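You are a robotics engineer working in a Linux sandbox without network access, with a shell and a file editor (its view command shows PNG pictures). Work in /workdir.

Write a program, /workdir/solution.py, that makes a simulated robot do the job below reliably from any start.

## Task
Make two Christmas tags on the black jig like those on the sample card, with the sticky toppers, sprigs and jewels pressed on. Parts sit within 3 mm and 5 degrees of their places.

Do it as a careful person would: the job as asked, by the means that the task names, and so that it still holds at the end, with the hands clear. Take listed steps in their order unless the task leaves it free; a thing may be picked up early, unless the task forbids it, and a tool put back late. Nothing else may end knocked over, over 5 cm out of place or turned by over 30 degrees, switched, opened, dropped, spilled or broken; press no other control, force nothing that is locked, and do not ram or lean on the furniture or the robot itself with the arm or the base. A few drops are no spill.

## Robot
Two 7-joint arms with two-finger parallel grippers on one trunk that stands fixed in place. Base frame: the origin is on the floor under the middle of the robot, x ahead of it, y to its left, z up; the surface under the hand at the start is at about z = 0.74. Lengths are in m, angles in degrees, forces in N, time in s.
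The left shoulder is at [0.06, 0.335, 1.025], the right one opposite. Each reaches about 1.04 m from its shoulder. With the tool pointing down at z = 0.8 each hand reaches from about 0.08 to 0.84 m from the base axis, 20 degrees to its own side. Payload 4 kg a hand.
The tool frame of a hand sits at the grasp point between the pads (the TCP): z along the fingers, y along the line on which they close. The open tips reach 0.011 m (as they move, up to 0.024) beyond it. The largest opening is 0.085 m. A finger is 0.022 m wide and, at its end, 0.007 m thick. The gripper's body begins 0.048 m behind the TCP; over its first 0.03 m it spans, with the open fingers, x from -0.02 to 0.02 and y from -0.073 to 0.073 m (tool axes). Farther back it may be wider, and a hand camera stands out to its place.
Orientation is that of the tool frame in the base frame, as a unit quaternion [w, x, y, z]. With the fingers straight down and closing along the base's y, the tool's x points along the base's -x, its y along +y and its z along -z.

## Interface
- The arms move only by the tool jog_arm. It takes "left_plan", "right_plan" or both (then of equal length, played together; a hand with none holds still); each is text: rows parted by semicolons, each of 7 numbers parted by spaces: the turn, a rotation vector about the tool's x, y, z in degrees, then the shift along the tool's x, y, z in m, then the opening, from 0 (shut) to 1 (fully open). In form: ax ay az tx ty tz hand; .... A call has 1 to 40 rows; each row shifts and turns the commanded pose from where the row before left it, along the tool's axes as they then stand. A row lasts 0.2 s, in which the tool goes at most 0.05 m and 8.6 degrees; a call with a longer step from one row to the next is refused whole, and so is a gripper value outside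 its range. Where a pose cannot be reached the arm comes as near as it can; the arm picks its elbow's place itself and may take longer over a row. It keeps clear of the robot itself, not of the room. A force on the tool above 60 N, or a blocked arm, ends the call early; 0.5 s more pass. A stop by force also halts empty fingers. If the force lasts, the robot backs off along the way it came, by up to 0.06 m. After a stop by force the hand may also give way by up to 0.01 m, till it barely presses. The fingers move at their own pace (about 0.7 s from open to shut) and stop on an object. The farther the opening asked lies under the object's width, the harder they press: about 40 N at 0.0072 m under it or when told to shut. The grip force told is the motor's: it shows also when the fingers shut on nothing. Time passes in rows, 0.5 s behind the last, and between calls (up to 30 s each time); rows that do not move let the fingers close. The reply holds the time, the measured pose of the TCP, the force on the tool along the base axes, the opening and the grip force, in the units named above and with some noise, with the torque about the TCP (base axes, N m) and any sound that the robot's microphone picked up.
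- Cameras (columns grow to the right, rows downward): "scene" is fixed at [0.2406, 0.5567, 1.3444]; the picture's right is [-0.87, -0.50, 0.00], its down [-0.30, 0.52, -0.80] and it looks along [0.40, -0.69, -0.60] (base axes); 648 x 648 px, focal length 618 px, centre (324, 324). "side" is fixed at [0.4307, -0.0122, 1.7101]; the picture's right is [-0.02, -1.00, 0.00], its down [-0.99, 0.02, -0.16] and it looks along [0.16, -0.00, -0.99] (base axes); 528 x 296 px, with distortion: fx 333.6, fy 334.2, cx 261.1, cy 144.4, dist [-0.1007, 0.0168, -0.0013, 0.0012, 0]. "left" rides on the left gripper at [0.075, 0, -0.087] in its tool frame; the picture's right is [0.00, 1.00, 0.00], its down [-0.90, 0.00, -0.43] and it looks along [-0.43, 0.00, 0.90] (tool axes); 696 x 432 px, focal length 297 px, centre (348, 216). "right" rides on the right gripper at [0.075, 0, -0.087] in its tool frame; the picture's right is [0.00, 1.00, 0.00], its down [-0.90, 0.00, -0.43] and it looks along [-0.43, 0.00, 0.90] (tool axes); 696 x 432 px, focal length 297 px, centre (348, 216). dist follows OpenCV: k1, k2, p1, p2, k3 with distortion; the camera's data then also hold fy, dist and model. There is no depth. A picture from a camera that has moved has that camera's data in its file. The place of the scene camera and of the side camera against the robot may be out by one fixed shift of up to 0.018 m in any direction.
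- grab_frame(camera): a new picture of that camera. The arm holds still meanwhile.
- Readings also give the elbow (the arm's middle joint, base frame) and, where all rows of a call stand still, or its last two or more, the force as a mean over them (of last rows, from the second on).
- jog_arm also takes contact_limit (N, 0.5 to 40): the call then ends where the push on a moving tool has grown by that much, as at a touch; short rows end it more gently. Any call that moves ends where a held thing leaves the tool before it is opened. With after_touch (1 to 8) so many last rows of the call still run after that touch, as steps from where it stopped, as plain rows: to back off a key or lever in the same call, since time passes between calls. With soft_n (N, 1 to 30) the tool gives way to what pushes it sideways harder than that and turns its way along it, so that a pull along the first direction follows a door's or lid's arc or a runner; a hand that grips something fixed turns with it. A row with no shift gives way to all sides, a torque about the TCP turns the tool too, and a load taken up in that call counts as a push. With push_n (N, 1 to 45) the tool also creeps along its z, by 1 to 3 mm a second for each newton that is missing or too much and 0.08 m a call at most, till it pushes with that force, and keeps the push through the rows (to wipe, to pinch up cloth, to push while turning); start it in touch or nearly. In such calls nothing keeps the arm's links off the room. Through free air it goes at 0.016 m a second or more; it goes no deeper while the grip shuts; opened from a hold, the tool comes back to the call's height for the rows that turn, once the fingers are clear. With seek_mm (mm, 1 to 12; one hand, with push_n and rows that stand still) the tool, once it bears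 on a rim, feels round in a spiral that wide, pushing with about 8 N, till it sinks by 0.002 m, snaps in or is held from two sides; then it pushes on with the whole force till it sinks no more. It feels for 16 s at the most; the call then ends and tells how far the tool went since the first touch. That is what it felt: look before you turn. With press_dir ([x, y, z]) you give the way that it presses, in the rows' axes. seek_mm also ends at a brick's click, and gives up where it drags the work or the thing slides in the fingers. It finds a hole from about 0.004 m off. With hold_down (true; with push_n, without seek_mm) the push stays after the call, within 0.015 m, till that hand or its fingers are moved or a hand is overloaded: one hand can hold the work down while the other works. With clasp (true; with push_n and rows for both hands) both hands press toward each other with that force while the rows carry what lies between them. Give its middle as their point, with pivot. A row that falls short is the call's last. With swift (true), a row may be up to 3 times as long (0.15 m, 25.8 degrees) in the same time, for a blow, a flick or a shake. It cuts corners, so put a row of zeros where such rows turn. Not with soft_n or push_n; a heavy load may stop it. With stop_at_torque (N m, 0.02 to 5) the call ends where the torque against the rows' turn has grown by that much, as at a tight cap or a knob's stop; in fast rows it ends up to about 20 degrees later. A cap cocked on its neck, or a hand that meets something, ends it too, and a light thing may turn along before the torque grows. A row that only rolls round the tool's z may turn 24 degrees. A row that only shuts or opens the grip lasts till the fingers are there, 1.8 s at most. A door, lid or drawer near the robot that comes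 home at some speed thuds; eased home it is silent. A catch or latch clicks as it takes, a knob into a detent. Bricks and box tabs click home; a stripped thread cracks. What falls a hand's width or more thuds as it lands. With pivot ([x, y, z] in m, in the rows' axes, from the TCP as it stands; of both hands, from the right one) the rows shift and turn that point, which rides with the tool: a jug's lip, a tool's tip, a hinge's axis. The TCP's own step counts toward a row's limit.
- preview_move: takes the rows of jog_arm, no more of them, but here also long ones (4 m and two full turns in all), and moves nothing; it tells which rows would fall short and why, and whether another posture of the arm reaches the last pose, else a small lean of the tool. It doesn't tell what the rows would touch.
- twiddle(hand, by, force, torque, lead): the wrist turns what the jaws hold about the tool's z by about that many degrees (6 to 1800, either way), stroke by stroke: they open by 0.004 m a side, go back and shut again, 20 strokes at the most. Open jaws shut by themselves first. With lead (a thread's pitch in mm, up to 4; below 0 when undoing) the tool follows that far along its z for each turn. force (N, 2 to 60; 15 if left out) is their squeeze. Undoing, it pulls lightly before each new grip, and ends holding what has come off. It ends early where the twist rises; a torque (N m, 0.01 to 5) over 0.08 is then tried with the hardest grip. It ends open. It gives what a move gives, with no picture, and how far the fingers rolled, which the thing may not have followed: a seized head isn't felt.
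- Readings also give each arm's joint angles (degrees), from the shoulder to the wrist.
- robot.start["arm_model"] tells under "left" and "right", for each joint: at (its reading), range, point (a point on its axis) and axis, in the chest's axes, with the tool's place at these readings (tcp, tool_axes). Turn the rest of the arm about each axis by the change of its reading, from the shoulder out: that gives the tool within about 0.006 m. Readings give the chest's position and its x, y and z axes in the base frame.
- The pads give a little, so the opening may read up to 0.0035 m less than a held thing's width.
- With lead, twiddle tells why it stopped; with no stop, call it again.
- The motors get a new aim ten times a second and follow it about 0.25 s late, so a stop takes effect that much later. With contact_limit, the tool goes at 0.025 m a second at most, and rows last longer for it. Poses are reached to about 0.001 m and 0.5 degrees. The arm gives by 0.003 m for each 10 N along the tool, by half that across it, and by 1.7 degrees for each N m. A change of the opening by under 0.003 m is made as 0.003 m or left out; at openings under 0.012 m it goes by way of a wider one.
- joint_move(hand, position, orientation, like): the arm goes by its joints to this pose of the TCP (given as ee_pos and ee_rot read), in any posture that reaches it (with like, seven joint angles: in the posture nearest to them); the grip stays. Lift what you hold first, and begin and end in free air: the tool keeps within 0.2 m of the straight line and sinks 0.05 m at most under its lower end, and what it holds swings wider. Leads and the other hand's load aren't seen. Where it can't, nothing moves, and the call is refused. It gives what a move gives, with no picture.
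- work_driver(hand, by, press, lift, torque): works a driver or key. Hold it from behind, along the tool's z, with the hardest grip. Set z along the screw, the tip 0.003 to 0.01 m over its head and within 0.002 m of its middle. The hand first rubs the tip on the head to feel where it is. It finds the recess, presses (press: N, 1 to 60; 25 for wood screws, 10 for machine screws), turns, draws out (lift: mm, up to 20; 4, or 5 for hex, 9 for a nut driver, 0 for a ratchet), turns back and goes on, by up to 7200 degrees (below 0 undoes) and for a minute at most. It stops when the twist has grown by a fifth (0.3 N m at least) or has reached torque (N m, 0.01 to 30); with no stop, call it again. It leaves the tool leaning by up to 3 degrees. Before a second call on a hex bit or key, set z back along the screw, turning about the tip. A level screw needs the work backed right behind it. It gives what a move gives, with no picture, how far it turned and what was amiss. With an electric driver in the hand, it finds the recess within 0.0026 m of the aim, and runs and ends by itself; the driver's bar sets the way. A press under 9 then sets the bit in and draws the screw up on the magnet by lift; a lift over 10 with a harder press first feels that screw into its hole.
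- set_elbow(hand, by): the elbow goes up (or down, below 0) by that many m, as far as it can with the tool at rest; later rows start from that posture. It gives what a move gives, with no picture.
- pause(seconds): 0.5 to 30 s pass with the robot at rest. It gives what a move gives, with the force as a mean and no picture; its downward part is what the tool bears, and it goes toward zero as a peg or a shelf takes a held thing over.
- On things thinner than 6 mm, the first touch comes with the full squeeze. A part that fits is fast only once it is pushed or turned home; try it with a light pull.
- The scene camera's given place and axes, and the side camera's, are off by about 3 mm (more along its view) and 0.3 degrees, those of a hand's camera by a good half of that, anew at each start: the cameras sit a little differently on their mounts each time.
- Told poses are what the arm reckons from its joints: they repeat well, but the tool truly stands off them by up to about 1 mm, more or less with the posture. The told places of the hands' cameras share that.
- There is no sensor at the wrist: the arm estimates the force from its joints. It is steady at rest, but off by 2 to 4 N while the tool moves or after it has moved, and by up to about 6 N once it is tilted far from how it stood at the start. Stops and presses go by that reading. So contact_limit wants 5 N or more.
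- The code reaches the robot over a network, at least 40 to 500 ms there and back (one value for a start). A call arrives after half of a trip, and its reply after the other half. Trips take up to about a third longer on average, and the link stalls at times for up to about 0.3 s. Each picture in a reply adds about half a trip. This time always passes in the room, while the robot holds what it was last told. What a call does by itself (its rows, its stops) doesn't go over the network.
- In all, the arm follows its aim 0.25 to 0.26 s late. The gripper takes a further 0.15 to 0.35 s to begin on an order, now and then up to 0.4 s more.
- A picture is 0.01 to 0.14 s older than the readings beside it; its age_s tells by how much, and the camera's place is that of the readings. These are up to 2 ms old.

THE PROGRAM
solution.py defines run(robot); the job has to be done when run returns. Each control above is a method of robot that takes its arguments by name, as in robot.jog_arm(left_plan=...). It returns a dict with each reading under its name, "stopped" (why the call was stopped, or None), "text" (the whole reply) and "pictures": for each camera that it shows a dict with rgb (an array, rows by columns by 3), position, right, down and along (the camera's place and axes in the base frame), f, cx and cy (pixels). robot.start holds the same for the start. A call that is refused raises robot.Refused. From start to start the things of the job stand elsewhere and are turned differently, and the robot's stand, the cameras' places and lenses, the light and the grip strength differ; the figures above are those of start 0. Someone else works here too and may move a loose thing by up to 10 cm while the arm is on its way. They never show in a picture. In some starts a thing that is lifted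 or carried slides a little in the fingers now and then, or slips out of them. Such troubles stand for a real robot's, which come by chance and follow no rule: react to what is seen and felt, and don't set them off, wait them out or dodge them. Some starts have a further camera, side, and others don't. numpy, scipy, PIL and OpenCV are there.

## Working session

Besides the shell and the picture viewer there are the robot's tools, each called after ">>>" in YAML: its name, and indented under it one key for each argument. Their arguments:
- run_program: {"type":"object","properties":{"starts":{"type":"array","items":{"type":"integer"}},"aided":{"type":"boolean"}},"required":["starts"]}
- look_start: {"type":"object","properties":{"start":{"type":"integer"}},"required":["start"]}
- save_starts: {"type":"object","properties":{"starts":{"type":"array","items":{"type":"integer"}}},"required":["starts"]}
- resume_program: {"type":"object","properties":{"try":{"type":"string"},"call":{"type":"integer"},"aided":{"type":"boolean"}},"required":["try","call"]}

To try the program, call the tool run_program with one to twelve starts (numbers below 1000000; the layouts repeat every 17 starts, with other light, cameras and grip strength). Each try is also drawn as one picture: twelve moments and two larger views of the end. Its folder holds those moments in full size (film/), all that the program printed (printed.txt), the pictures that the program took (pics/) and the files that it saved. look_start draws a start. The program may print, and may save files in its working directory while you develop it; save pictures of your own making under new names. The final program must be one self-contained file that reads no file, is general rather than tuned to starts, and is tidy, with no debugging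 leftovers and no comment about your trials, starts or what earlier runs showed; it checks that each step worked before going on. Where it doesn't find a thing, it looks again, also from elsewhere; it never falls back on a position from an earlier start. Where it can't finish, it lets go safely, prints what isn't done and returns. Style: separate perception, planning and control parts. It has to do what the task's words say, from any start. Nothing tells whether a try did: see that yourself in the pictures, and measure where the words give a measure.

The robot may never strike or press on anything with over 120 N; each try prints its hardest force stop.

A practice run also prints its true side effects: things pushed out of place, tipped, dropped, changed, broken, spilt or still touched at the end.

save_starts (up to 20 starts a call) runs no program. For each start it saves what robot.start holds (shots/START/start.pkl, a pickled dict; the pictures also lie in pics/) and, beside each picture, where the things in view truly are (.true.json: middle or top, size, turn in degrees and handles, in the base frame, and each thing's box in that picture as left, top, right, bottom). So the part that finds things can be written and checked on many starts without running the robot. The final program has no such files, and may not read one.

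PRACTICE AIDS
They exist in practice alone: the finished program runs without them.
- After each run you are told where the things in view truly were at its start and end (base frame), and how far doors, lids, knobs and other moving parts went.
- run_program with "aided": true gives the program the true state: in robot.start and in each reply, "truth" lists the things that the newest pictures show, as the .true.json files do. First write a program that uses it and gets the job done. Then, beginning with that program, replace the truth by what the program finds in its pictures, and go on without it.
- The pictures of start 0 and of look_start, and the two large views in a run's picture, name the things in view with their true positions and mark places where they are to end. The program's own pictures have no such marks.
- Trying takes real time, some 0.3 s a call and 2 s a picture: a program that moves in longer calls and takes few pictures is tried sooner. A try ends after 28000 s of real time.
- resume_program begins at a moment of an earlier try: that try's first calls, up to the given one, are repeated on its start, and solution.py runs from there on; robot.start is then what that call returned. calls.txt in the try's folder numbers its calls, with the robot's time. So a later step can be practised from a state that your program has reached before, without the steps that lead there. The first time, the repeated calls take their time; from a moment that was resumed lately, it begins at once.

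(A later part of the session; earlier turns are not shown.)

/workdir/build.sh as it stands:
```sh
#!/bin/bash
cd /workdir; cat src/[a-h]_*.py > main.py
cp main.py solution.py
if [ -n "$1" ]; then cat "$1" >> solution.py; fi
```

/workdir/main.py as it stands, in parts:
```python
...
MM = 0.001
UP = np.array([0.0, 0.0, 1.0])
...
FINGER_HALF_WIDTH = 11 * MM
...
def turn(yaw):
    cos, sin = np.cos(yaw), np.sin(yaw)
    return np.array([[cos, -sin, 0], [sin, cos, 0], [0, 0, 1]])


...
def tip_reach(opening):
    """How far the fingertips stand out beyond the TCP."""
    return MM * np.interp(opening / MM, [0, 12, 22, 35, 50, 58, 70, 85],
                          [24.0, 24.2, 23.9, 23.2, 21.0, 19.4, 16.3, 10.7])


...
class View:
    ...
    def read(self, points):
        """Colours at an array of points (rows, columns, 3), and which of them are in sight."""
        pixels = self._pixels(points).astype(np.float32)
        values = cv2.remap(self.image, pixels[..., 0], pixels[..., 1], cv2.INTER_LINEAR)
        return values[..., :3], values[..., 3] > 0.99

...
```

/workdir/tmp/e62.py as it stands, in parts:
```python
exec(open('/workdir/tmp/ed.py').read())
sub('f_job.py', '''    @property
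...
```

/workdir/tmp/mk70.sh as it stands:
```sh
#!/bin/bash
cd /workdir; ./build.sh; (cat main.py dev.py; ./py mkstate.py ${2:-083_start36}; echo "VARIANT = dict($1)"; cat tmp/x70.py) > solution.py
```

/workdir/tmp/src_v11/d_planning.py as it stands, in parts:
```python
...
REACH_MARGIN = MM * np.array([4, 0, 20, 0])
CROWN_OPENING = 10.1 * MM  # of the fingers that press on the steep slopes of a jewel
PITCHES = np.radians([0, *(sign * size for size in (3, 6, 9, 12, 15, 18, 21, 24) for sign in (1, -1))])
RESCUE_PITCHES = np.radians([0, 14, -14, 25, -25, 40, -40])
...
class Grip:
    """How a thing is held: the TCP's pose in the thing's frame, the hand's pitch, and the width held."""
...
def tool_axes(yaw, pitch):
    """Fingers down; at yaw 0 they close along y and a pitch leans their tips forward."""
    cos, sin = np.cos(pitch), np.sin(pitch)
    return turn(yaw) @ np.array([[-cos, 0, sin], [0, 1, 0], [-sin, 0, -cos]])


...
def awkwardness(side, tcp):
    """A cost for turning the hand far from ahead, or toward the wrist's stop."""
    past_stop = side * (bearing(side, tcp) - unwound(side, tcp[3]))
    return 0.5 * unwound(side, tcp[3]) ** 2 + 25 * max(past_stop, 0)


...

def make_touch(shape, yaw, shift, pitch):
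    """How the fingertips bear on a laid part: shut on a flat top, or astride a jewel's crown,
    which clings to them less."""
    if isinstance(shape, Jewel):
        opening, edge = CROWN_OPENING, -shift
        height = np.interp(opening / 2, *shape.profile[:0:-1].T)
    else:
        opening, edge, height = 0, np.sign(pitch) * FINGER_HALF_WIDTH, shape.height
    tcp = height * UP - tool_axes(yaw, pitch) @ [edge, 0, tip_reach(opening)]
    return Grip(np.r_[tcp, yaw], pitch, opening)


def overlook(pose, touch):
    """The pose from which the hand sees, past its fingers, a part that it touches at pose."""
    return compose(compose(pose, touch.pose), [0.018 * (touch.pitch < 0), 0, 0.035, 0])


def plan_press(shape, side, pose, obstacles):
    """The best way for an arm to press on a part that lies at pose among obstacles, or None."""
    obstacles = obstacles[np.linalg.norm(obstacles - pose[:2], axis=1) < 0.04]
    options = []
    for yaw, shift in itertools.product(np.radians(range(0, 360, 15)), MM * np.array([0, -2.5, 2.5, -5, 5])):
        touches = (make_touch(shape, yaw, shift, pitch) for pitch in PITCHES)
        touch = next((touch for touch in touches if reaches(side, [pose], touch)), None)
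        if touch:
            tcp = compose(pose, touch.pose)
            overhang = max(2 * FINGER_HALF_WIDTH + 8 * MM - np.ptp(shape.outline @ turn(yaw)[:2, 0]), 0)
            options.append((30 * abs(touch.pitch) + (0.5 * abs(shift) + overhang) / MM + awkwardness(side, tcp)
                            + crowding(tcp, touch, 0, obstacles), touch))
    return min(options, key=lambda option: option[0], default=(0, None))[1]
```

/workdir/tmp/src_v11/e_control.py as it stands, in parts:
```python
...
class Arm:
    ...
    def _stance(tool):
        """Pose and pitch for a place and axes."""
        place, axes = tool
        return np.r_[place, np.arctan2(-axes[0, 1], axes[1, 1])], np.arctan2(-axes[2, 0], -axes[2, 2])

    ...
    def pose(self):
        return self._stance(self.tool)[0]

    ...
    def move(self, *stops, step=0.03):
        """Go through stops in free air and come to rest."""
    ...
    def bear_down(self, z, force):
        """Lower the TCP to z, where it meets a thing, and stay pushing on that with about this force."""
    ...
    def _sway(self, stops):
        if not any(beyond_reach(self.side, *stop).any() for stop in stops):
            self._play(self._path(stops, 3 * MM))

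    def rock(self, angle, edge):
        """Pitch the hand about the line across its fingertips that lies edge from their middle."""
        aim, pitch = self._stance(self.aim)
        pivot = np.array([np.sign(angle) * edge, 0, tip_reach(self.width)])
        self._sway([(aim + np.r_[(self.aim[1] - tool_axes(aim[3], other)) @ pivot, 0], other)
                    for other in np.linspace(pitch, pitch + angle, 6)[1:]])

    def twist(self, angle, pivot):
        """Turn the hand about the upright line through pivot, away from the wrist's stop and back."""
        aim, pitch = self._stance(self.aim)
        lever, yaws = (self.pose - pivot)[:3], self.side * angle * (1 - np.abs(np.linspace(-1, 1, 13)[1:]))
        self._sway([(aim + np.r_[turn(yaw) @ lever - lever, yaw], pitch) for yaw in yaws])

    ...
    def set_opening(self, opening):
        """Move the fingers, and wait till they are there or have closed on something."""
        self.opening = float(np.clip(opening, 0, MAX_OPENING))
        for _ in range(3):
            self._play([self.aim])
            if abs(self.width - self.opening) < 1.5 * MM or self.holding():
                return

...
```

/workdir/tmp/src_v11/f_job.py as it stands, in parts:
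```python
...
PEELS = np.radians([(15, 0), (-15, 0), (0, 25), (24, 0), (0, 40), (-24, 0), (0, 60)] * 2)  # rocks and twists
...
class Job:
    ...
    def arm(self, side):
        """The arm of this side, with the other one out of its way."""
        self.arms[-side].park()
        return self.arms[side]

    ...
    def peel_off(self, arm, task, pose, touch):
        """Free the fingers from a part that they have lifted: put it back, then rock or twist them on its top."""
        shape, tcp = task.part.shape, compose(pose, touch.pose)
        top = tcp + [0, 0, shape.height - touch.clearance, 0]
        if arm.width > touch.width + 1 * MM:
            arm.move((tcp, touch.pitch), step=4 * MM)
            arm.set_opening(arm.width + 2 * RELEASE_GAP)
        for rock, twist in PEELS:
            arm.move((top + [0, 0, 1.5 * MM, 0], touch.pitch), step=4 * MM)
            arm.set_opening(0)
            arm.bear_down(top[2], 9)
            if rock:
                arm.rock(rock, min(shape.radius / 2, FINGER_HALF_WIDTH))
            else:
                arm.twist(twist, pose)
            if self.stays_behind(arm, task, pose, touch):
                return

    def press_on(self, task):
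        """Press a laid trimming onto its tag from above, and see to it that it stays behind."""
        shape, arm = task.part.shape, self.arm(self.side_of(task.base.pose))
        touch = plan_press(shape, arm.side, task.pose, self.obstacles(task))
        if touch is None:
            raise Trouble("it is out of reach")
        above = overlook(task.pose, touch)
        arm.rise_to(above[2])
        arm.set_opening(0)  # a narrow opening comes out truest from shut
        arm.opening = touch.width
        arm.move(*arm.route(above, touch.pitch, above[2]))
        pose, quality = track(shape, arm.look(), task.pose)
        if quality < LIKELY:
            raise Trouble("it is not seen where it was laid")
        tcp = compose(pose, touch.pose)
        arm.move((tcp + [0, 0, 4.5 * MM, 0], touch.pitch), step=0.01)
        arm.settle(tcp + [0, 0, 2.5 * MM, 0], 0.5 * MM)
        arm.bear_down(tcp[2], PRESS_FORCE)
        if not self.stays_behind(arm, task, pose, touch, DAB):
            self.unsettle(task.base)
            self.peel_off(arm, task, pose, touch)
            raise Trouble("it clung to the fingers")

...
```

```bash
cd /workdir; grep "==\|press F\|BONDS\|FINAL\|followed\|felt\|inspect" runs/085_start36/dev.txt | grep -v "^==" | paste - - | cut -c1-190 | head -70
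```

```text
   press F [0.2 0.7 5.5] calls 1 dz -0.4 (546.6 -135.6 788.1 -30.1) pitch -0 w 0.0 call 6	    followed v3 -0.25,0.38 TRUE 546 -136 z758 yaw 1 tilt 0
   press F [1.  0.6 5.7] calls 1 dz -0.6 (605.8 -103.7 787.9 0.2) pitch -0 w 0.0 call 22	    followed v8 -0.25,0.00 TRUE 606 -103 z758 yaw 1 tilt 0
   press F [ 0.3 -0.1  7.4] calls 1 dz -0.4 (532.8 -112.8 788.1 -30.0) pitch -0 w 0.0 call 41	    followed v14 -0.25,0.12 TRUE 534 -112 z758 yaw 1 tilt 0
   press F [0.7 0.5 4.9] calls 1 dz -0.7 (570.3 -119.2 786.7 -0.5) pitch -0 w 0.0 call 60	    followed v20 0.12,0.00 TRUE 571 -118 z758 yaw 0 tilt 0
BONDS tilt 70 gold t ok, gold j ok, gold j ok, gold j ok	   press F [-0.1 -0.2  6.4] calls 1 dz -0.5 (545.1 -137.4 788.0 -29.7) pitch -0 w 0.0 call 94
    followed v28 -0.25,0.00 TRUE 545 -136 z758 yaw 1 tilt 0	   press F [ 0.9 -0.1  4.2] calls 1 dz -0.4 (605.3 -103.2 788.1 14.5) pitch -0 w 0.0 call 115
    followed v35 -0.25,0.12 TRUE 606 -103 z758 yaw 1 tilt 0	   press F [0.9 0.2 6.7] calls 1 dz -0.4 (533.9 -113.1 788.1 15.9) pitch -0 w 0.0 call 133
gold jewel CLING followed v42 -0.25,0.88 TRUE 534 -113 z762 yaw 1 tilt 3	   press F [0.8 1.8 9.5] calls 1 dz -0.5 (533.1 -113.6 788.0 15.3) pitch -0 w 0.0 call 139
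gold jewel CLING followed v44 -0.25,0.00 TRUE 534 -113 z761 yaw 2 tilt 15	   press F [-0.4  0.2 10.4] calls 1 dz -0.7 (532.9 -113.7 787.8 15.4) pitch -0 w 0.0 call 148
gold jewel CLING followed v47 -0.25,0.00 TRUE 532 -114 z759 yaw 3 tilt 24	   press F [ 0.5 -0.2 10.1] calls 1 dz -0.6 (532.6 -113.9 787.9 15.5) pitch -0 w 0.0 call 157
gold jewel CLING followed v50 -0.25,1.00 TRUE 533 -113 z762 yaw 0 tilt 3	   press F [-0.1  0.1  9.6] calls 1 dz -0.6 (532.5 -114.0 787.9 15.4) pitch -0 w 0.0 call 164
    followed v52 -0.25,0.00 TRUE 534 -112 z758 yaw 0 tilt 0	   press F [0.4 0.3 4.4] calls 1 dz -0.7 (546.4 -136.4 787.8 -29.5) pitch -0 w 0.0 call 178
    followed v56 -0.25,0.00 TRUE 546 -136 z758 yaw 1 tilt 0	   press F [0.8 0.9 5.7] calls 2 dz -0.4 (606.9 -103.7 788.1 0.2) pitch -0 w 0.0 call 196
    followed v61 -0.25,0.00 TRUE 607 -103 z758 yaw 1 tilt 0	   press F [0.9 1.2 5.3] calls 1 dz -0.4 (533.6 -113.7 788.1 15.2) pitch -0 w 0.0 call 215
    followed v68 -0.25,-0.12 TRUE 533 -113 z758 yaw 0 tilt 0	   press F [0.9 0.2 4.9] calls 1 dz -0.6 (570.6 -118.9 786.8 -0.8) pitch -0 w 0.0 call 230
    followed v73 0.12,0.00 TRUE 571 -119 z758 yaw 0 tilt 0	BONDS tilt 70 gold t ok, gold j ok, gold j ok, gold j ok
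   press F [0.1 0.4 6.5] calls 1 dz -0.3 (545.6 -136.1 788.2 -30.3) pitch -0 w 0.0 call 262	    followed v80 -0.25,0.00 TRUE 546 -136 z758 yaw 1 tilt 0
   press F [-0.2  1.   5.6] calls 1 dz -0.6 (606.7 -103.0 787.9 -0.8) pitch -0 w 0.0 call 276	    followed v85 -0.25,-0.12 TRUE 606 -103 z758 yaw 1 tilt 0
   press F [ 1.  -0.1  6.2] calls 1 dz -0.4 (532.7 -113.9 788.1 -0.6) pitch -0 w 0.0 call 294	    followed v92 -0.25,0.12 TRUE 532 -113 z758 yaw 0 tilt 0
BONDS tilt 70 gold t ok, gold j ok, gold j ok, gold j ok	   press F [-0.9  0.   4.8] calls 1 dz -0.2 (545.0 -137.2 788.3 -30.3) pitch -0 w 0.0 call 329
    followed v100 -0.25,0.12 TRUE 545 -136 z758 yaw 1 tilt 0	   press F [0.2 0.  4.6] calls 1 dz -0.5 (605.5 -103.9 788.0 -0.1) pitch -0 w 0.0 call 348
    followed v107 -0.25,0.00 TRUE 606 -103 z758 yaw 1 tilt 0	   press F [ 0.1 -0.4  4.7] calls 1 dz -0.4 (532.8 -114.1 788.1 -0.1) pitch -0 w 0.0 call 367
gold jewel CLING followed v114 -0.25,0.88 TRUE 533 -113 z762 yaw 0 tilt 3	   press F [ 0.3  1.  10.2] calls 1 dz -0.7 (533.3 -113.1 787.8 -0.1) pitch -0 w 0.0 call 373
gold jewel CLING followed v116 -0.25,0.75 TRUE 533 -112 z762 yaw 0 tilt 4	   press F [-0.5 -1.2 10. ] calls 1 dz -0.7 (533.7 -113.0 787.8 -0.0) pitch -0 w 0.0 call 380
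gold jewel CLING followed v118 -0.25,0.50 TRUE 533 -112 z762 yaw 0 tilt 3	   press F [0.  0.6 8.8] calls 1 dz -0.7 (533.5 -112.7 787.8 -0.3) pitch -0 w 0.0 call 389
    followed v121 -0.25,0.00 TRUE 533 -112 z758 yaw 10 tilt 0	   press F [0.7 0.2 6.7] calls 1 dz -0.4 (544.9 -136.7 788.1 -30.1) pitch -0 w 0.0 call 403
    followed v125 -0.25,0.12 TRUE 545 -136 z758 yaw 1 tilt 0	   press F [0.7 0.  5.4] calls 2 dz -0.6 (606.3 -103.0 787.9 -0.1) pitch -0 w 0.0 call 418
    followed v130 -0.25,0.00 TRUE 606 -102 z758 yaw 1 tilt 0	   press F [0.1 0.8 4.6] calls 1 dz -0.4 (533.6 -113.0 788.1 15.4) pitch -0 w 0.0 call 436
    followed v136 -0.25,-0.12 TRUE 533 -113 z758 yaw 11 tilt 0	   press F [ 0.  -0.3  6.5] calls 1 dz -0.8 (570.1 -119.3 786.6 -0.2) pitch -0 w 0.0 call 454
    followed v141 0.00,0.00 TRUE 571 -118 z758 yaw 1 tilt 0	BONDS tilt 70 gold t ok, gold j ok, gold j ok, gold j ok
   press F [-0.2 -0.5  5.7] calls 1 dz -0.5 (545.7 -136.6 788.0 -30.0) pitch -0 w 0.0 call 484	    followed v147 -0.25,0.00 TRUE 546 -136 z758 yaw 1 tilt 0
   press F [-0.9  0.   5.2] calls 1 dz -0.4 (606.1 -103.7 788.1 0.6) pitch -0 w 0.0 call 501	    followed v152 -0.25,-0.25 TRUE 606 -103 z758 yaw 1 tilt 0
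   press F [0.8 1.  5.2] calls 1 dz -0.4 (534.0 -113.4 788.1 -14.4) pitch -0 w 0.0 call 518	    followed v158 -0.25,0.00 TRUE 533 -113 z758 yaw 10 tilt 0
BONDS tilt 70 gold t ok, gold j ok, gold j ok, gold j ok	   press F [0.8 0.3 4.6] calls 1 dz -0.4 (545.7 -136.7 788.1 -29.5) pitch -0 w 0.0 call 554
    followed v165 -0.25,0.12 TRUE 545 -136 z758 yaw 1 tilt 0	   press F [-0.1  0.6  6.5] calls 1 dz -0.5 (605.7 -103.8 788.0 -0.2) pitch -0 w 0.0 call 575
    followed v172 -0.25,0.00 TRUE 606 -103 z758 yaw 1 tilt 0	   press F [-0.6  0.6  5. ] calls 1 dz -0.1 (533.4 -114.3 788.4 0.2) pitch -0 w 0.0 call 593
    followed v179 -0.25,-0.12 TRUE 533 -113 z758 yaw 10 tilt 0	BONDS tilt 70 gold t ok, gold j ok, gold j ok, gold j ok
   press F [ 0.5 -0.1  4.6] calls 1 dz -0.3 (545.8 -137.7 788.2 -14.7) pitch -0 w 0.0 call 630	    followed v187 -0.25,-0.12 TRUE 546 -136 z758 yaw 1 tilt 0
   press F [ 0.5 -1.5  5.2] calls 1 dz -0.4 (606.4 -104.1 788.1 0.0) pitch -0 w 0.0 call 648	    followed v194 -0.25,-0.12 TRUE 606 -103 z758 yaw 1 tilt 0
   press F [0.8 0.8 5.1] calls 1 dz -0.4 (533.7 -113.8 788.1 15.3) pitch -0 w 0.0 call 664	    followed v200 -0.25,0.12 TRUE 533 -113 z758 yaw 10 tilt 0
BONDS tilt 70 gold t ok, gold j ok, gold j ok, gold j ok	   press F [ 0.4 -0.4  5.4] calls 1 dz -0.3 (545.7 -137.3 788.2 -15.1) pitch -0 w 0.0 call 693
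    followed v206 -0.25,0.00 TRUE 546 -136 z758 yaw 1 tilt 0	   press F [ 0.2 -1.   5. ] calls 1 dz -0.5 (606.4 -103.4 788.0 0.0) pitch -0 w 0.0 call 707
    followed v211 -0.25,0.00 TRUE 606 -103 z758 yaw 1 tilt 0	   press F [ 0.7 -1.6  6.9] calls 1 dz -0.4 (533.6 -114.1 788.1 -15.1) pitch -0 w 0.0 call 723
    followed v217 -0.25,0.00 TRUE 533 -113 z758 yaw 11 tilt 0	BONDS tilt 70 gold t ok, gold j ok, gold j ok, gold j ok
   press F [-0.4  1.   6.9] calls 1 dz -0.5 (545.2 -136.7 788.0 -29.7) pitch -0 w 0.0 call 755	    followed v223 -0.25,0.00 TRUE 545 -136 z758 yaw 1 tilt 0
   press F [0.6 0.5 4.9] calls 1 dz -0.4 (605.8 -103.9 788.1 0.6) pitch -0 w 0.0 call 770	    followed v228 -0.25,0.00 TRUE 606 -103 z758 yaw 1 tilt 0
   press F [ 1.1 -0.3  7.1] calls 1 dz -0.4 (534.1 -114.4 788.1 -15.1) pitch -0 w 0.0 call 788	    followed v235 -0.25,0.00 TRUE 533 -113 z758 yaw 10 tilt 0
BONDS tilt 70 gold t ok, gold j ok, gold j ok, gold j ok	   press F [0.7 0.2 4.9] calls 1 dz -0.4 (545.3 -137.6 788.1 -30.4) pitch -0 w 0.0 call 821
    followed v243 -0.25,-0.12 TRUE 545 -136 z758 yaw 1 tilt 0	   press F [ 0.1 -1.5  4.5] calls 1 dz -0.5 (606.2 -104.0 788.0 0.0) pitch -0 w 0.0 call 840
    followed v250 -0.25,0.00 TRUE 606 -103 z758 yaw 1 tilt 0	   press F [ 1.2 -0.5  6.7] calls 1 dz -0.5 (533.4 -113.4 788.0 14.5) pitch -0 w 0.0 call 859
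    followed v256 -0.25,0.00 TRUE 533 -113 z758 yaw 10 tilt 0	BONDS tilt 70 gold t ok, gold j ok, gold j ok, gold j ok
```

```bash
cd /workdir && tmp/mk70.sh "open=9.4,cycles=12"
```

```text
(no output)
```

>>> resume_program:
  try: "083_start36"
  call: 424
  aided: true

```text
start 36: the program ran to its end; ended at 3645 s after 2206 calls; force stops 0; side effects: none; picture: runs/086_start36/film.png
truly, at the start (base frame, m): thick rainbow tag middle [0.664, 0.131, 0.763], turned -98.0 degrees; white joy topper middle [0.511, 0.12, 0.765], turned -98.0 degrees; fir sprig middle [0.688, 0.055, 0.765], turned -98.0 degrees; berry sprig middle [0.633, 0.062, 0.765], turned -98.0 degrees; silver jewel middle [0.579, 0.07, 0.765], turned -98.0 degrees; thick burgundy tag middle [0.717, -0.294, 0.763], turned -89.0 degrees; gold joy topper middle [0.567, -0.263, 0.765], turned -89.0 degrees; gold jewel middle [0.751, -0.221, 0.765], turned -89.0 degrees; gold jewel middle [0.696, -0.222, 0.765], turned -89.0 degrees; gold jewel middle [0.641, -0.222, 0.765], turned -89.0 degrees; burgundy trimmings board middle [0.652, -0.262, 0.751], turned -89.0 degrees; letter s block middle [0.545, -0.39, 0.752], turned -85.0 degrees; letter x block middle [0.625, -0.39, 0.752], turned -93.0 degrees; letter r block middle [0.545, -0.455, 0.752], turned -88.0 degrees; letter e block middle [0.705, -0.39, 0.752], turned -95.0 degrees; red wedge middle [0.625, -0.455, 0.75], turned -90.0 degrees
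truly, at the end (base frame, m): thick rainbow tag middle [0.574, -0.031, 0.757], turned -90.0 degrees; white joy topper middle [0.57, -0.032, 0.76], turned -90.0 degrees; fir sprig middle [0.605, -0.029, 0.76], turned -82.0 degrees; berry sprig middle [0.534, -0.023, 0.761], turned -89.0 degrees; silver jewel middle [0.543, -0.05, 0.761], turned 15.0 degrees; thick burgundy tag middle [0.574, -0.118, 0.757], turned -90.0 degrees; gold joy topper middle [0.571, -0.118, 0.76], turned -90.0 degrees; gold jewel middle [0.606, -0.102, 0.761], turned -96.0 degrees; gold jewel middle [0.545, -0.135, 0.761], turned -78.0 degrees; gold jewel middle [0.533, -0.11, 0.761], turned -93.0 degrees; sample card middle [0.735, -0.075, 0.745], turned -90.0 degrees; burgundy trimmings board middle [0.652, -0.264, 0.751], turned -89.0 degrees; rainbow trimmings board middle [0.595, 0.108, 0.751], turned -99.0 degrees; letter x block middle [0.625, -0.39, 0.752], turned -93.0 degrees; letter s block middle [0.545, -0.39, 0.752], turned -85.0 degrees; red album page middle [0.559, 0.28, 0.757], turned -90.0 degrees
0 tilt 22
gold jewel CLING followed v208 -0.25,0.75 TRUE 605 -106 z762 yaw 5 tilt 4
gold jewel CLING followed v210 -0.25,0.62 TRUE 605 -107 z763 yaw 6 tilt 3
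gold jewel on the burgundy tag it clung to the fingers
board (650.8 -265.2 740.0 0.6)
gold jewel CLING followed v239 0.50,1.25 TRUE 546 -133 z758 yaw 6 tilt 0
gold jewel on the burgundy tag it clung to the fingers
BONDS tilt 70 gold t ok, gold j ok, gold j ok, gold j ok
BONDS tilt 70 gold t ok, gold j ok, gold j ok, gold j ok
BONDS tilt 70 gold t ok, gold j ok, gold j ok, gold j ok
gold jewel CLING followed v316 0.88 TRUE 606 -104 z765 yaw 4 tilt 0
gold jewel on the burgundy tag it clung to the fingers
gold jewel CLING followed v332 1.00 TRUE 607 -103 z766 yaw 2 tilt 0
gold jewel on the burgundy tag it clung to the fingers
gold jewel CLING followed v338 -0.12,0.62 TRUE 546 -131 z758 yaw 8 tilt 0
gold jewel on the burgundy tag it clung to the fingers
board (650.5 -265.4 740.0 0.6)
gold jewel CLING followed v362 0.88 TRUE 608 -104 z765 yaw 0 tilt 0
gold jewel on the burgundy tag it clung to the fingers
gold jewel CLING followed v378 0.88 TRUE 609 -104 z766 yaw -1 tilt 0
gold jewel CLING followed v380 -0.25,0.00 TRUE 609 -105 z762 yaw -9 tilt 14
gold jewel on the burgundy tag it clung to the fingers
board (650.5 -265.1 740.0 0.6)
gold jewel CLING followed v423 1.25 TRUE 535 -111 z758 yaw 2 tilt 0
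gold jewel on the burgundy tag it clung to the fingers
BONDS tilt 70 gold t ok, gold j ok, gold j ok, gold j ok
BONDS tilt 70 gold t ok, gold j ok, gold j ok, gold j ok
gold jewel CLING followed v478 1.00 TRUE 607 -103 z768 yaw -6 tilt 0
gold jewel on the burgundy tag it clung to the fingers
BONDS tilt 70 gold t ok, gold j ok, gold j ok, gold j ok
BONDS tilt 70 gold t ok, gold j ok, gold j ok, gold j ok
gold jewel CLING followed v538 1.25 TRUE 534 -110 z758 yaw 1 tilt 0
gold jewel on the burgundy tag it clung to the fingers
BONDS tilt 70 gold t ok, gold j ok, gold j ok, gold j ok
gold jewel CLING followed v580 1.25 TRUE 534 -110 z758 yaw 2 tilt 0
gold jewel on the burgundy tag it clung to the fingers
gold jewel CLING followed v598 0.12,0.62 TRUE 534 -111 z758 yaw 2 tilt 0
gold jewel CLING followed v600 -0.25,0.00 TRUE 535 -110 z762 yaw 1 tilt 15
gold jewel CLING followed v603 -0.25,0.62 TRUE 534 -111 z762 yaw 0 tilt 3
gold jewel on the burgundy tag it clung to the fingers
gold jewel on the burgundy tag it is not in its place
board (650.9 -265.1 740.0 0.6)
BONDS tilt 70 gold t ok, gold j ok, gold j ok, gold j ok
```

```bash
cd /workdir; grep "press F\|followed" runs/086_start36/dev.txt | paste - - | sed 's/calls/c/; s/pitch//; s/followed//; s/press F//; s/  */ /g' | cut -c1-150 | head -50
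```

```text
 [-0.2 -2.4 6.4] c 2 dz -2.5 (542.9 -136.2 784.8 14.9) -0 w 11.2 call 8	 v3 0.00,-0.12 TRUE 546 -134 z758 yaw 2 tilt 0
 [ 0.8 -1.1 5.5] c 2 dz -2.8 (606.0 -103.4 784.5 14.9) -0 w 10.8 call 24	 v8 -0.25,0.25 TRUE 606 -102 z758 yaw 1 tilt 0
 [-0.1 0.2 4.5] c 2 dz -2.8 (533.6 -111.9 784.5 15.2) -0 w 11.2 call 39	 v13 0.12,0.12 TRUE 534 -111 z758 yaw 1 tilt 0
 [0.2 0.3 6.1] c 1 dz -0.7 (570.1 -119.0 786.7 -1.0) -0 w 0.0 call 53	 v18 -0.12,-0.25 TRUE 571 -118 z758 yaw 0 tilt 0
 [ 0.4 -1. 5.1] c 2 dz -2.7 (542.7 -136.8 784.6 14.9) -0 w 11.2 call 84	gold jewel CLING v24 0.62 TRUE 545 -133 z758 yaw 1 tilt 0
 [ 0.2 -0.8 9.2] c 1 dz -0.7 (542.8 -136.0 788.0 15.1) -0 w 0.0 call 90	 v26 -0.25,0.00 TRUE 546 -133 z758 yaw 1 tilt 0
 [-0.1 -1.1 7.6] c 1 dz 0.4 (543.7 -134.8 787.7 14.1) -0 w 4.9 call 108	gold jewel CLING v32 0.00,0.62 TRUE 546 -133 z758 yaw 2 tilt 0
 [-0.1 0.7 10.3] c 1 dz -0.6 (543.4 -134.5 788.1 14.1) -0 w 0.0 call 114	gold jewel CLING v34 -0.25,-0.12 TRUE 545 -132 z761 yaw 11 tilt 19
 [-0.3 0.7 9.8] c 1 dz -0.9 (543.0 -134.7 787.8 14.1) -0 w 0.0 call 123	 v37 -0.25,-0.25 TRUE 546 -133 z758 yaw 5 tilt 0
 [1. 0.2 7.9] c 1 dz 0.4 (543.0 -134.2 787.7 14.9) -0 w 4.9 call 145	gold jewel CLING v44 0.62 TRUE 545 -133 z758 yaw 5 tilt 0
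 [-0.9 -0.8 9.1] c 1 dz -0.8 (543.3 -134.9 787.9 14.5) -0 w 0.0 call 151	 v46 -0.25,0.00 TRUE 545 -133 z758 yaw 5 tilt 0
 [0.2 0. 6.1] c 2 dz -2.3 (541.9 -134.4 785.0 14.4) -0 w 10.8 call 171	 v52 -0.25,-0.25 TRUE 546 -134 z758 yaw 6 tilt 0
 [ 0.1 -0.2 7.1] c 1 dz 0.4 (542.1 -134.3 787.7 15.2) -0 w 4.3 call 228	 v70 0.12,-0.25 TRUE 547 -134 z758 yaw 6 tilt 0
 [1.3 1.3 5.3] c 2 dz -2.6 (606.4 -104.2 784.7 14.9) -0 w 10.8 call 245	 v76 0.00,-0.12 TRUE 607 -103 z758 yaw 1 tilt 0
 [1.1 0. 7.9] c 1 dz 0.5 (534.2 -112.3 787.8 14.4) -0 w 4.3 call 261	 v81 -0.25,-0.25 TRUE 534 -111 z758 yaw 1 tilt 0
 [-0.2 -0.3 4.9] c 1 dz -0.8 (570.0 -118.7 786.6 -1.6) -0 w 0.0 call 278	 v86 -0.12,-0.12 TRUE 571 -118 z758 yaw 0 tilt 0
 [0.2 1. 4.6] c 2 dz -2.4 (540.0 -135.6 784.9 15.1) -0 w 10.8 call 310	 v92 0.12,0.25 TRUE 546 -133 z758 yaw 5 tilt 0
 [0.5 0. 6.3] c 1 dz 0.5 (606.4 -103.6 787.8 14.8) -0 w 3.6 call 327	gold jewel CLING v98 0.75 TRUE 605 -100 z761 yaw 2 tilt 5
 [-0.8 0. 9. ] c 1 dz -0.6 (605.8 -103.3 788.1 14.8) -0 w 0.0 call 333	gold jewel CLING v100 -0.25,-0.12 TRUE 607 -104 z761 yaw 5 tilt 17
 [ 0. -0.2 8. ] c 1 dz -0.7 (605.3 -103.7 788.0 15.1) -0 w 0.0 call 342	 v103 -0.25,0.00 TRUE 606 -105 z758 yaw 6 tilt 0
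 [-1.4 0.1 7.2] c 2 dz -0.9 (543.0 -135.5 786.4 14.1) -0 w 8.8 call 356	gold jewel CLING v107 0.12,0.75 TRUE 546 -133 z758 yaw 5 tilt 0
 [ 0. -0.4 10.7] c 1 dz -0.8 (543.5 -134.9 787.9 14.1) -0 w 0.0 call 362	 v109 -0.25,0.00 TRUE 546 -133 z758 yaw 5 tilt 0
 [-0.5 -0.7 8.6] c 2 dz -0.9 (542.7 -135.0 786.4 14.0) -0 w 8.8 call 380	 v115 0.00,0.25 TRUE 546 -133 z758 yaw 5 tilt 0
 [ 0.7 -0.7 8.6] c 2 dz 0.3 (605.1 -104.9 787.6 -15.7) -0 w 4.9 call 399	 v122 -0.25,-0.25 TRUE 605 -105 z758 yaw 6 tilt 0
 [ 0.6 -0.4 4.2] c 1 dz -2.0 (532.8 -113.3 785.3 14.6) -0 w 10.4 call 414	 v127 0.12,0.12 TRUE 534 -111 z758 yaw 1 tilt 0
 [0.4 0.3 5.5] c 2 dz -0.7 (570.2 -118.2 786.7 -1.1) -0 w 0.0 call 429	 v132 0.00,0.00 TRUE 571 -118 z758 yaw 0 tilt 0
 [0. 0.2 6.6] c 2 dz -1.0 (543.4 -134.1 786.3 14.5) -0 w 8.8 call 461	 v138 0.25,0.12 TRUE 546 -133 z758 yaw 5 tilt 0
 [0.1 1.3 7.9] c 1 dz 0.7 (608.2 -107.9 788.0 -30.1) -0 w 3.6 call 479	gold jewel CLING v144 1.00 TRUE 606 -103 z758 yaw 6 tilt 0
 [-0.6 0.2 7.6] c 1 dz -0.8 (607.4 -107.6 787.9 -30.1) -0 w 0.0 call 485	 v146 -0.25,0.00 TRUE 606 -104 z758 yaw 6 tilt 0
 [-0.9 -1.5 7.1] c 3 dz -4.9 (542.4 -135.5 782.4 14.4) -0 w 12.1 call 500	gold jewel CLING v150 1.00 TRUE 548 -132 z767 yaw 6 tilt 0
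 [ 0.3 -0.4 10.7] c 1 dz -0.8 (544.2 -134.1 787.9 14.4) -0 w 0.0 call 508	 v152 -0.25,0.00 TRUE 548 -134 z758 yaw 6 tilt 0
 [-0.6 0.2 11.6] c 2 dz 0.3 (542.8 -135.5 787.6 15.4) -0 w 4.3 call 529	 v158 0.00,0.00 TRUE 548 -134 z758 yaw 6 tilt 0
 [-0.9 -1. 7.2] c 2 dz -1.3 (606.1 -105.9 786.0 -15.5) -0 w 9.2 call 550	 v165 -0.12,-0.25 TRUE 606 -105 z758 yaw 6 tilt 0
 [-1.9 0.8 7.9] c 1 dz -1.3 (534.6 -112.9 786.0 14.4) -0 w 9.5 call 564	gold jewel CLING v170 1.12 TRUE 534 -111 z758 yaw 1 tilt 0
 [-0.4 -0.5 9.7] c 1 dz -0.8 (534.8 -112.8 787.9 14.0) -0 w 0.0 call 570	gold jewel CLING v172 -0.25,0.75 TRUE 534 -110 z762 yaw 1 tilt 3
 [-0.4 -1.1 9. ] c 1 dz -0.7 (534.5 -112.7 788.0 13.9) -0 w 0.0 call 577	 v174 -0.25,0.00 TRUE 534 -111 z758 yaw 0 tilt 0
 [ 1. -0.6 6.9] c 2 dz -1.1 (542.9 -134.1 786.2 14.8) -0 w 8.8 call 597	 v180 0.12,0.12 TRUE 546 -133 z758 yaw 6 tilt 0
 [ 0.5 -0.1 7.1] c 1 dz 0.2 (605.4 -104.6 787.5 14.9) -0 w 4.0 call 615	gold jewel CLING v187 0.62 TRUE 606 -105 z758 yaw 5 tilt 0
 [-0.4 -1. 9.3] c 1 dz -0.8 (605.1 -104.8 787.9 14.9) -0 w 0.0 call 621	 v189 -0.25,0.00 TRUE 606 -105 z758 yaw 5 tilt 0
 [-0.4 -0.3 7.5] c 2 dz -1.0 (543.5 -134.6 786.3 14.3) -0 w 8.8 call 640	 v195 -0.12,0.00 TRUE 547 -133 z758 yaw 5 tilt 0
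 [1. 0.1 7.7] c 2 dz -1.3 (605.3 -105.9 786.0 -15.9) -0 w 8.8 call 660	gold jewel CLING v202 0.00,0.12 TRUE 606 -102 z757 yaw 5 tilt 5
 [-0.9 0.1 9. ] c 1 dz -1.0 (605.5 -105.6 787.7 -15.9) -0 w 0.0 call 668	gold jewel CLING v205 -0.25,0.00 TRUE 606 -106 z760 yaw 10 tilt 22
 [1. 0.4 8.4] c 1 dz -0.9 (605.7 -105.7 787.8 -15.7) -0 w 0.0 call 677	gold jewel CLING v208 -0.25,0.75 TRUE 605 -106 z762 yaw 5 tilt 4
 [ 0.2 -0.5 9.3] c 1 dz -1.0 (605.3 -105.6 787.7 -15.7) -0 w 0.0 call 684	gold jewel CLING v210 -0.25,0.62 TRUE 605 -107 z763 yaw 6 tilt 3
 [-1.1 -0.8 8.9] c 1 dz -0.9 (605.3 -105.2 787.8 -15.7) -0 w 0.0 call 691	 v212 -0.25,0.00 TRUE 605 -107 z758 yaw 5 tilt 0
 [-1.7 -0.9 7. ] c 2 dz -1.0 (541.7 -135.6 786.3 15.1) -0 w 8.8 call 709	 v218 0.00,0.00 TRUE 547 -134 z758 yaw 6 tilt 0
 [-1.1 0.2 6.6] c 1 dz 0.5 (544.9 -134.9 787.8 15.5) -0 w 3.6 call 774	gold jewel CLING v239 0.50,1.25 TRUE 546 -133 z758 yaw 6 tilt 0
 [ 0.5 0.4 10.2] c 1 dz -0.7 (544.1 -135.9 788.0 15.1) -0 w 0.0 call 780	 v241 -0.25,-0.12 TRUE 547 -133 z758 yaw 6 tilt 0
 [1.2 1.3 7.4] c 2 dz -0.9 (543.4 -134.5 786.4 14.4) -0 w 8.8 call 798	 v247 0.12,-0.25 TRUE 547 -134 z758 yaw 6 tilt 0
 [0.5 0.2 8.4] c 2 dz 0.4 (606.4 -105.0 787.7 -15.6) -0 w 4.3 call 817	 v254 0.12,-0.25 TRUE 606 -103 z758 yaw 5 tilt 0
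```

```bash
cd /workdir; grep BONDS runs/086_start36/dev.txt | sort | uniq -c; grep -n "def share_followed" -A45 src/c_models.py; sed -n 1,75p src/b_perception.py
```

```text
     12 BONDS tilt 70 gold t ok, gold j ok, gold j ok, gold j ok
608:def share_followed(points, before, after):
609-    """How much of the hand's shift between two views these points have gone along with: 0 to 1."""
610-    shares = np.linspace(-0.25, 1.25, 13)
611-    old, old_seen = before.read(points[None])
612-    new, new_seen = after.read(points + shares[:, None, None] * (after.origin - before.origin))
613-    seen = old_seen & new_seen.all(axis=0)
614-    return shares[np.argmin(weighted_mean(colour_contrast(old, new), seen))]
615-
616-
617-def came_along(shape, pose, tag, before, after):
618-    """Whether a trimming at pose went up with the hand between two views. Where the fingers
619-    hide it, the tag (shape, pose) that it is stuck to tells that."""
620-    ground = surface(*tag)
621-    ground = ground[np.linalg.norm(ground - pose[:3], axis=1) < 0.025]
622-    return any(share_followed(points, before, after) > 0.6 for points in (surface(shape, pose), ground))
623-
624-
625-def terrain(things):
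626-    """Points (n, 3) that cover the tops of things given as (shape, pose)."""
627-    return np.vstack([np.empty((0, 3))] + [spread(pose, shape.relief)[0] for shape, pose in things])
628-
629-
630-def footprints(things, over=TABLE):
631-    """Points (n, 2) that cover what of things stands higher than over."""
632-    points = terrain(things)
633-    return points[points[:, 2] > over, :2]
634-
635-
636-def grounded(shape, pose, ground):
637-    """The pose at the height at which ground (n, 3), or else the table, bears a shape that is seen at pose."""
638-    foot = spread(pose, shape.foot)[0]
639-    distances, nearest = cKDTree(foot[:, :2]).query(ground[:, :2])
640-    gaps = np.r_[(foot[nearest, 2] - ground[:, 2])[distances < 1.5 * MM], foot[:, 2] - TABLE]
641-    return pose - np.eye(len(pose))[2] * min(gaps[np.abs(gaps) < shape.height_doubt], default=0)
642-
643-
644-def read_trimmings(tag, shapes, views, guess):
645-    """The pose of a finished tag and the poses of its trimmings, in the order of shapes; or None."""
646-    poses = agreed_poses(tag, views, guess, 0.02, 1)
647-    if not poses:
648-        return None
649-    base, found = poses[0], []
650-
651-    def is_bare(pose):
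652-        return (np.all(np.abs(relative(base, pose)[:2]) < tag.outline.max(axis=0) - 4 * MM)
653-                and np.all(np.linalg.norm(footprints(found) - pose[:2], axis=1) > 4 * MM))
# --------------------------------------------------------------------------------------
# Perception: pictures
# --------------------------------------------------------------------------------------

class View:
    """A picture from a hand camera that can be read at points in space."""

    def __init__(self, picture, tool, opening, mount_error, gains):
        """tool is the TCP's place and axes, mount_error the camera's offset from its told place
        in tool axes, and gains undo its colour cast."""
        self.tool = tool
        self.axes = np.array([picture["right"], picture["down"], picture["along"]], float)
        self.told_origin = np.array(picture["position"], float)
        self.mount_error = mount_error
        self.focal = picture["f"]
        self.centre = np.array([picture["cx"], picture["cy"]]) - 0.5
        rgb = cv2.GaussianBlur((picture["rgb"] * gains).astype(np.float32), (0, 0), 0.6)
        self.image = np.dstack([rgb, self._past_the_gripper(rgb.shape[:2], opening)])

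    @property
    def origin(self):
        return self.told_origin + self.tool[1] @ self.mount_error

    def _pixels(self, points):
        local = (points - self.origin) @ self.axes.T
        return local[..., :2] / np.maximum(local[..., 2:], 1e-3) * self.focal + self.centre

    def _past_the_gripper(self, shape, opening):
        """1 where the picture shows the room, 0 where it shows the gripper."""
        gap, tip = opening / 2 - 0.5 * MM, tip_reach(opening)
        blocks = [((-0.02, 0.02), (-0.04, 0.04), (-0.07, -0.055))]
        for side in (-1, 1):
            blocks += [((-0.0115, 0.0115), (side * gap, side * (gap + 0.009)), (tip - 0.04, tip)),
                       ((-0.009, 0.009), (side * gap, side * (gap + 0.015)), (tip - 0.04, tip - 0.006)),
                       ((-0.015, 0.016), (side * (gap + 0.001), side * (gap + 0.018)), (-0.06, tip - 0.036)),
                       ((-0.02, 0.021), (side * (gap + 0.002), side * (gap + 0.036)), (-0.06, tip - 0.049))]
        mask = np.ones(shape, np.float32)
        for block in blocks:
            corners = np.array(list(itertools.product(*block))) @ self.tool[1].T + self.tool[0]
            cv2.fillConvexPoly(mask, cv2.convexHull(self._pixels(corners).round().astype(np.int32)), 0)
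        return mask

    def read(self, points):
        """Colours at an array of points (rows, columns, 3), and which of them are in sight."""
        pixels = self._pixels(points).astype(np.float32)
        values = cv2.remap(self.image, pixels[..., 0], pixels[..., 1], cv2.INTER_LINEAR)
        return values[..., :3], values[..., 3] > 0.99

    def from_above(self, middle, radius, z, step):
        """The level z round middle as a map: its points, colours and which are in sight."""
        ticks = np.arange(-radius, radius, step)
        x, y = np.meshgrid(middle[0] + ticks, middle[1] + ticks, indexing="ij")
        points = np.dstack([x, y, np.full_like(x, z)])
        return (points, *self.read(points))


def chroma(rgb):
    """Colour without brightness."""
    return (rgb + 4) / (rgb + 4).sum(axis=-1, keepdims=True)


def contrast(first, second):
    """How much two colours differ: 0 for not at all, toward 1 for a strong edge."""
    step = np.linalg.norm(first - second, axis=-1) / ((first + second).mean(axis=-1) / 2 + 40)
    return step / (step + 0.25)


def colour_contrast(first, second):
    """Like contrast, but a change of hue counts for much more than one of brightness."""
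    hue = np.linalg.norm(chroma(first) - chroma(second), axis=-1) / 0.04
    brightness = np.log((first.sum(axis=-1) + 30) / (second.sum(axis=-1) + 30)) / 0.35
    step = np.hypot(hue, brightness)
    return step / (step + 1.5)
```

```bash
cd /workdir && cat tmp/ed.py && cat > tmp/e90.py <<'EOF'
exec(open('/workdir/tmp/ed.py').read())
import re
p='/workdir/src/d_planning.py'; s=open(p).read()
s=s.replace('''CROWN_OPENING = 10.1 * MM  # of the fingers that press on the steep slopes of a jewel
''','''JEWEL_INSET = 2.5 * MM     # of a jewel's middle from the edge of the fingertips that press on it
''')
a=s.index('def make_touch'); b=s.index('def overlook')
s=s[:a]+'''def make_touch(shape, yaw, pitch):
    """How the shut fingertips bear on a laid part: flat, or with their lowest edge. A jewel
    is touched near an edge in any case, so that they do not hide it."""
    is_jewel = isinstance(shape, Jewel)
    edge = np.sign(pitch) or int(is_jewel)
    spot = turn(yaw) @ [-edge * JEWEL_INSET * is_jewel, 0, shape.height]
    tcp = spot - tool_axes(yaw, pitch) @ [edge * FINGER_HALF_WIDTH, 0, tip_reach(0)]
    return Grip(np.r_[tcp, yaw], pitch, 0)


'''+s[b:]
s=s.replace('''    for yaw, shift in itertools.product(np.radians(range(0, 360, 15)), MM * np.array([0, -2.5, 2.5, -5, 5])):
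        touches = (make_touch(shape, yaw, shift, pitch) for pitch in PITCHES)
''','''    for yaw in np.radians(range(0, 360, 15)):
        touches = (make_touch(shape, yaw, pitch) for pitch in PITCHES)
''')
s=s.replace('''            options.append((30 * abs(touch.pitch) + (0.5 * abs(shift) + overhang) / MM + awkwardness(side, tcp)
''','''            options.append((30 * abs(touch.pitch) + overhang / MM + awkwardness(side, tcp)
''')
open(p,'w').write(s)

p='/workdir/src/e_control.py'; s=open(p).read()
a=s.index('    def rock('); b=s.index('    def twist(')
s=s[:a]+'''    def rock(self, angle, spot, radius):
        """Pitch the hand about the rim of a patch of this radius round spot, on which its fingertips bear."""
        (aim, pitch), (place, axes) = self._stance(self.aim), self.tool
        rim = (spot - place) @ axes[:, 0] + np.sign(angle) * radius
        pivot = np.array([np.clip(rim, -FINGER_HALF_WIDTH, FINGER_HALF_WIDTH), 0, tip_reach(self.width)])
        self._sway([(aim + np.r_[(self.aim[1] - tool_axes(aim[3], other)) @ pivot, 0], other)
                    for other in np.linspace(pitch, pitch + angle, 6)[1:]])

'''+s[b:]
open(p,'w').write(s)

p='/workdir/src/f_job.py'; s=open(p).read()
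a=s.index('        top = tcp + [0, 0, shape.height'); b=s.index('            else:\n                arm.twist')
s=s[:a]+'''        for rock, twist in PEELS:
            arm.move((tcp + [0, 0, 1.5 * MM, 0], touch.pitch), step=4 * MM)
            arm.bear_down(tcp[2], 9)
            if rock:
                arm.rock(rock, pose[:3] + shape.height * UP, shape.radius / 2)
'''+s[b:]
s=s.replace('''        arm.set_opening(0)  # a narrow opening comes out truest from shut
        arm.opening = touch.width
''','''        arm.set_opening(0)
''')
open(p,'w').write(s)
EOF
./py tmp/e90.py; diff -r tmp/src_v11 src; grep -n "def crowding" -A16 src/d_planning.py; grep -n "def surface" -A10 src/*.py; grep -n "def awkwardness" -A8 src/*.py;  grep -n "def weighted_mean" -A6 src/*.py
```

```text
def sub(f,a,b):
    f='/workdir/src/'+f; s=open(f).read(); assert s.count(a)==1,(f,a,s.count(a)); open(f,'w').write(s.replace(a,b))
def between(f,a,b,new):
    f='/workdir/src/'+f; s=open(f).read(); assert s.count(a)==1,(f,a,s.count(a)); i=s.index(a); j=s.index(b,i+1) if b else len(s); open(f,'w').write(s[:i]+new+s[j:])
diff -r tmp/src_v11/d_planning.py src/d_planning.py
48c48
< CROWN_OPENING = 10.1 * MM  # of the fingers that press on the steep slopes of a jewel
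---
> JEWEL_INSET = 2.5 * MM     # of a jewel's middle from the edge of the fingertips that press on it
280,289c280,287
< def make_touch(shape, yaw, shift, pitch):
<     """How the fingertips bear on a laid part: shut on a flat top, or astride a jewel's crown,
<     which clings to them less."""
<     if isinstance(shape, Jewel):
<         opening, edge = CROWN_OPENING, -shift
<         height = np.interp(opening / 2, *shape.profile[:0:-1].T)
<     else:
<         opening, edge, height = 0, np.sign(pitch) * FINGER_HALF_WIDTH, shape.height
<     tcp = height * UP - tool_axes(yaw, pitch) @ [edge, 0, tip_reach(opening)]
<     return Grip(np.r_[tcp, yaw], pitch, opening)
---
> def make_touch(shape, yaw, pitch):
>     """How the shut fingertips bear on a laid part: flat, or with their lowest edge. A jewel
>     is touched near an edge in any case, so that they do not hide it."""
>     is_jewel = isinstance(shape, Jewel)
>     edge = np.sign(pitch) or int(is_jewel)
>     spot = turn(yaw) @ [-edge * JEWEL_INSET * is_jewel, 0, shape.height]
>     tcp = spot - tool_axes(yaw, pitch) @ [edge * FINGER_HALF_WIDTH, 0, tip_reach(0)]
>     return Grip(np.r_[tcp, yaw], pitch, 0)
301,302c299,300
<     for yaw, shift in itertools.product(np.radians(range(0, 360, 15)), MM * np.array([0, -2.5, 2.5, -5, 5])):
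<         touches = (make_touch(shape, yaw, shift, pitch) for pitch in PITCHES)
---
>     for yaw in np.radians(range(0, 360, 15)):
>         touches = (make_touch(shape, yaw, pitch) for pitch in PITCHES)
307c305
<             options.append((30 * abs(touch.pitch) + (0.5 * abs(shift) + overhang) / MM + awkwardness(side, tcp)
---
>             options.append((30 * abs(touch.pitch) + overhang / MM + awkwardness(side, tcp)
diff -r tmp/src_v11/e_control.py src/e_control.py
180,183c180,184
<     def rock(self, angle, edge):
<         """Pitch the hand about the line across its fingertips that lies edge from their middle."""
<         aim, pitch = self._stance(self.aim)
<         pivot = np.array([np.sign(angle) * edge, 0, tip_reach(self.width)])
---
>     def rock(self, angle, spot, radius):
>         """Pitch the hand about the rim of a patch of this radius round spot, on which its fingertips bear."""
>         (aim, pitch), (place, axes) = self._stance(self.aim), self.tool
>         rim = (spot - place) @ axes[:, 0] + np.sign(angle) * radius
>         pivot = np.array([np.clip(rim, -FINGER_HALF_WIDTH, FINGER_HALF_WIDTH), 0, tip_reach(self.width)])
diff -r tmp/src_v11/f_job.py src/f_job.py
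461,464d460
<         top = tcp + [0, 0, shape.height - touch.clearance, 0]
<         if arm.width > touch.width + 1 * MM:
<             arm.move((tcp, touch.pitch), step=4 * MM)
<             arm.set_opening(arm.width + 2 * RELEASE_GAP)
466,468c462,463
<             arm.move((top + [0, 0, 1.5 * MM, 0], touch.pitch), step=4 * MM)
<             arm.set_opening(0)
<             arm.bear_down(top[2], 9)
---
>             arm.move((tcp + [0, 0, 1.5 * MM, 0], touch.pitch), step=4 * MM)
>             arm.bear_down(tcp[2], 9)
470c465
<                 arm.rock(rock, min(shape.radius / 2, FINGER_HALF_WIDTH))
---
>                 arm.rock(rock, pose[:3] + shape.height * UP, shape.radius / 2)
484,485c479
<         arm.set_opening(0)  # a narrow opening comes out truest from shut
<         arm.opening = touch.width
---
>         arm.set_opening(0)
164:def crowding(tcp, grip, gap, obstacles):
165-    """A cost for fingers that come near obstacles."""
166-    return float(np.sum(np.maximum(3.5 - finger_room(tcp, grip, gap, obstacles) / MM, 0) ** 2))
167-
168-
169-def reaches(side, ends, grip):
170-    """Whether the arm reaches a thing, with this grip, at all of the poses ends."""
171-    return not any(beyond_reach(side, compose(end, grip.pose) + REACH_MARGIN, grip.pitch).any() for end in ends)
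172-
173-
174-def reachable_grip(part, side, ends, hold, room):
175-    """The most upright grip of this hold with which the arm reaches the part at all of ends."""
176-    for pitch in PITCHES:
177-        grip = make_grip(part, *hold, pitch, room)
178-        if grip and reaches(side, ends, grip):
179-            return grip
180-    return None
src/c_models.py:601:def surface(shape, pose, step=0.5 * MM):
src/c_models.py-602-    """Points (n, 3) on a thing at pose and just round it."""
src/c_models.py-603-    mask = ndimage.binary_dilation(np.pad(shape.drawing.render(step)[1], 4), iterations=4)
src/c_models.py-604-    cells = np.argwhere(mask) - len(mask) // 2
src/c_models.py-605-    return spread(pose, np.c_[cells * step, np.full(len(cells), 0.7 * shape.height)])[0]
src/c_models.py-606-
src/c_models.py-607-
src/c_models.py-608-def share_followed(points, before, after):
src/c_models.py-609-    """How much of the hand's shift between two views these points have gone along with: 0 to 1."""
src/c_models.py-610-    shares = np.linspace(-0.25, 1.25, 13)
src/c_models.py-611-    old, old_seen = before.read(points[None])
src/d_planning.py:129:def awkwardness(side, tcp):
src/d_planning.py-130-    """A cost for turning the hand far from ahead, or toward the wrist's stop."""
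src/d_planning.py-131-    past_stop = side * (bearing(side, tcp) - unwound(side, tcp[3]))
src/d_planning.py-132-    return 0.5 * unwound(side, tcp[3]) ** 2 + 25 * max(past_stop, 0)
src/d_planning.py-133-
src/d_planning.py-134-
src/d_planning.py-135-def make_grip(part, yaw, middle, shift, pitch, room):
src/d_planning.py-136-    """The grip on a part with this much room under it, or None where the pads would not get enough of it."""
src/d_planning.py-137-    outline = part.shape.outline @ turn(yaw)[:2, :2]
src/b_perception.py:76:def weighted_mean(values, weights):
src/b_perception.py-77-    return (values * weights).sum(axis=1) / np.maximum(weights.sum(axis=1), 1e-6)
src/b_perception.py-78-
src/b_perception.py-79-
src/b_perception.py-80-class Drawing:
src/b_perception.py-81-    """A small top view of a thing, in mm about its middle."""
src/b_perception.py-82-    STEP = 0.125
```

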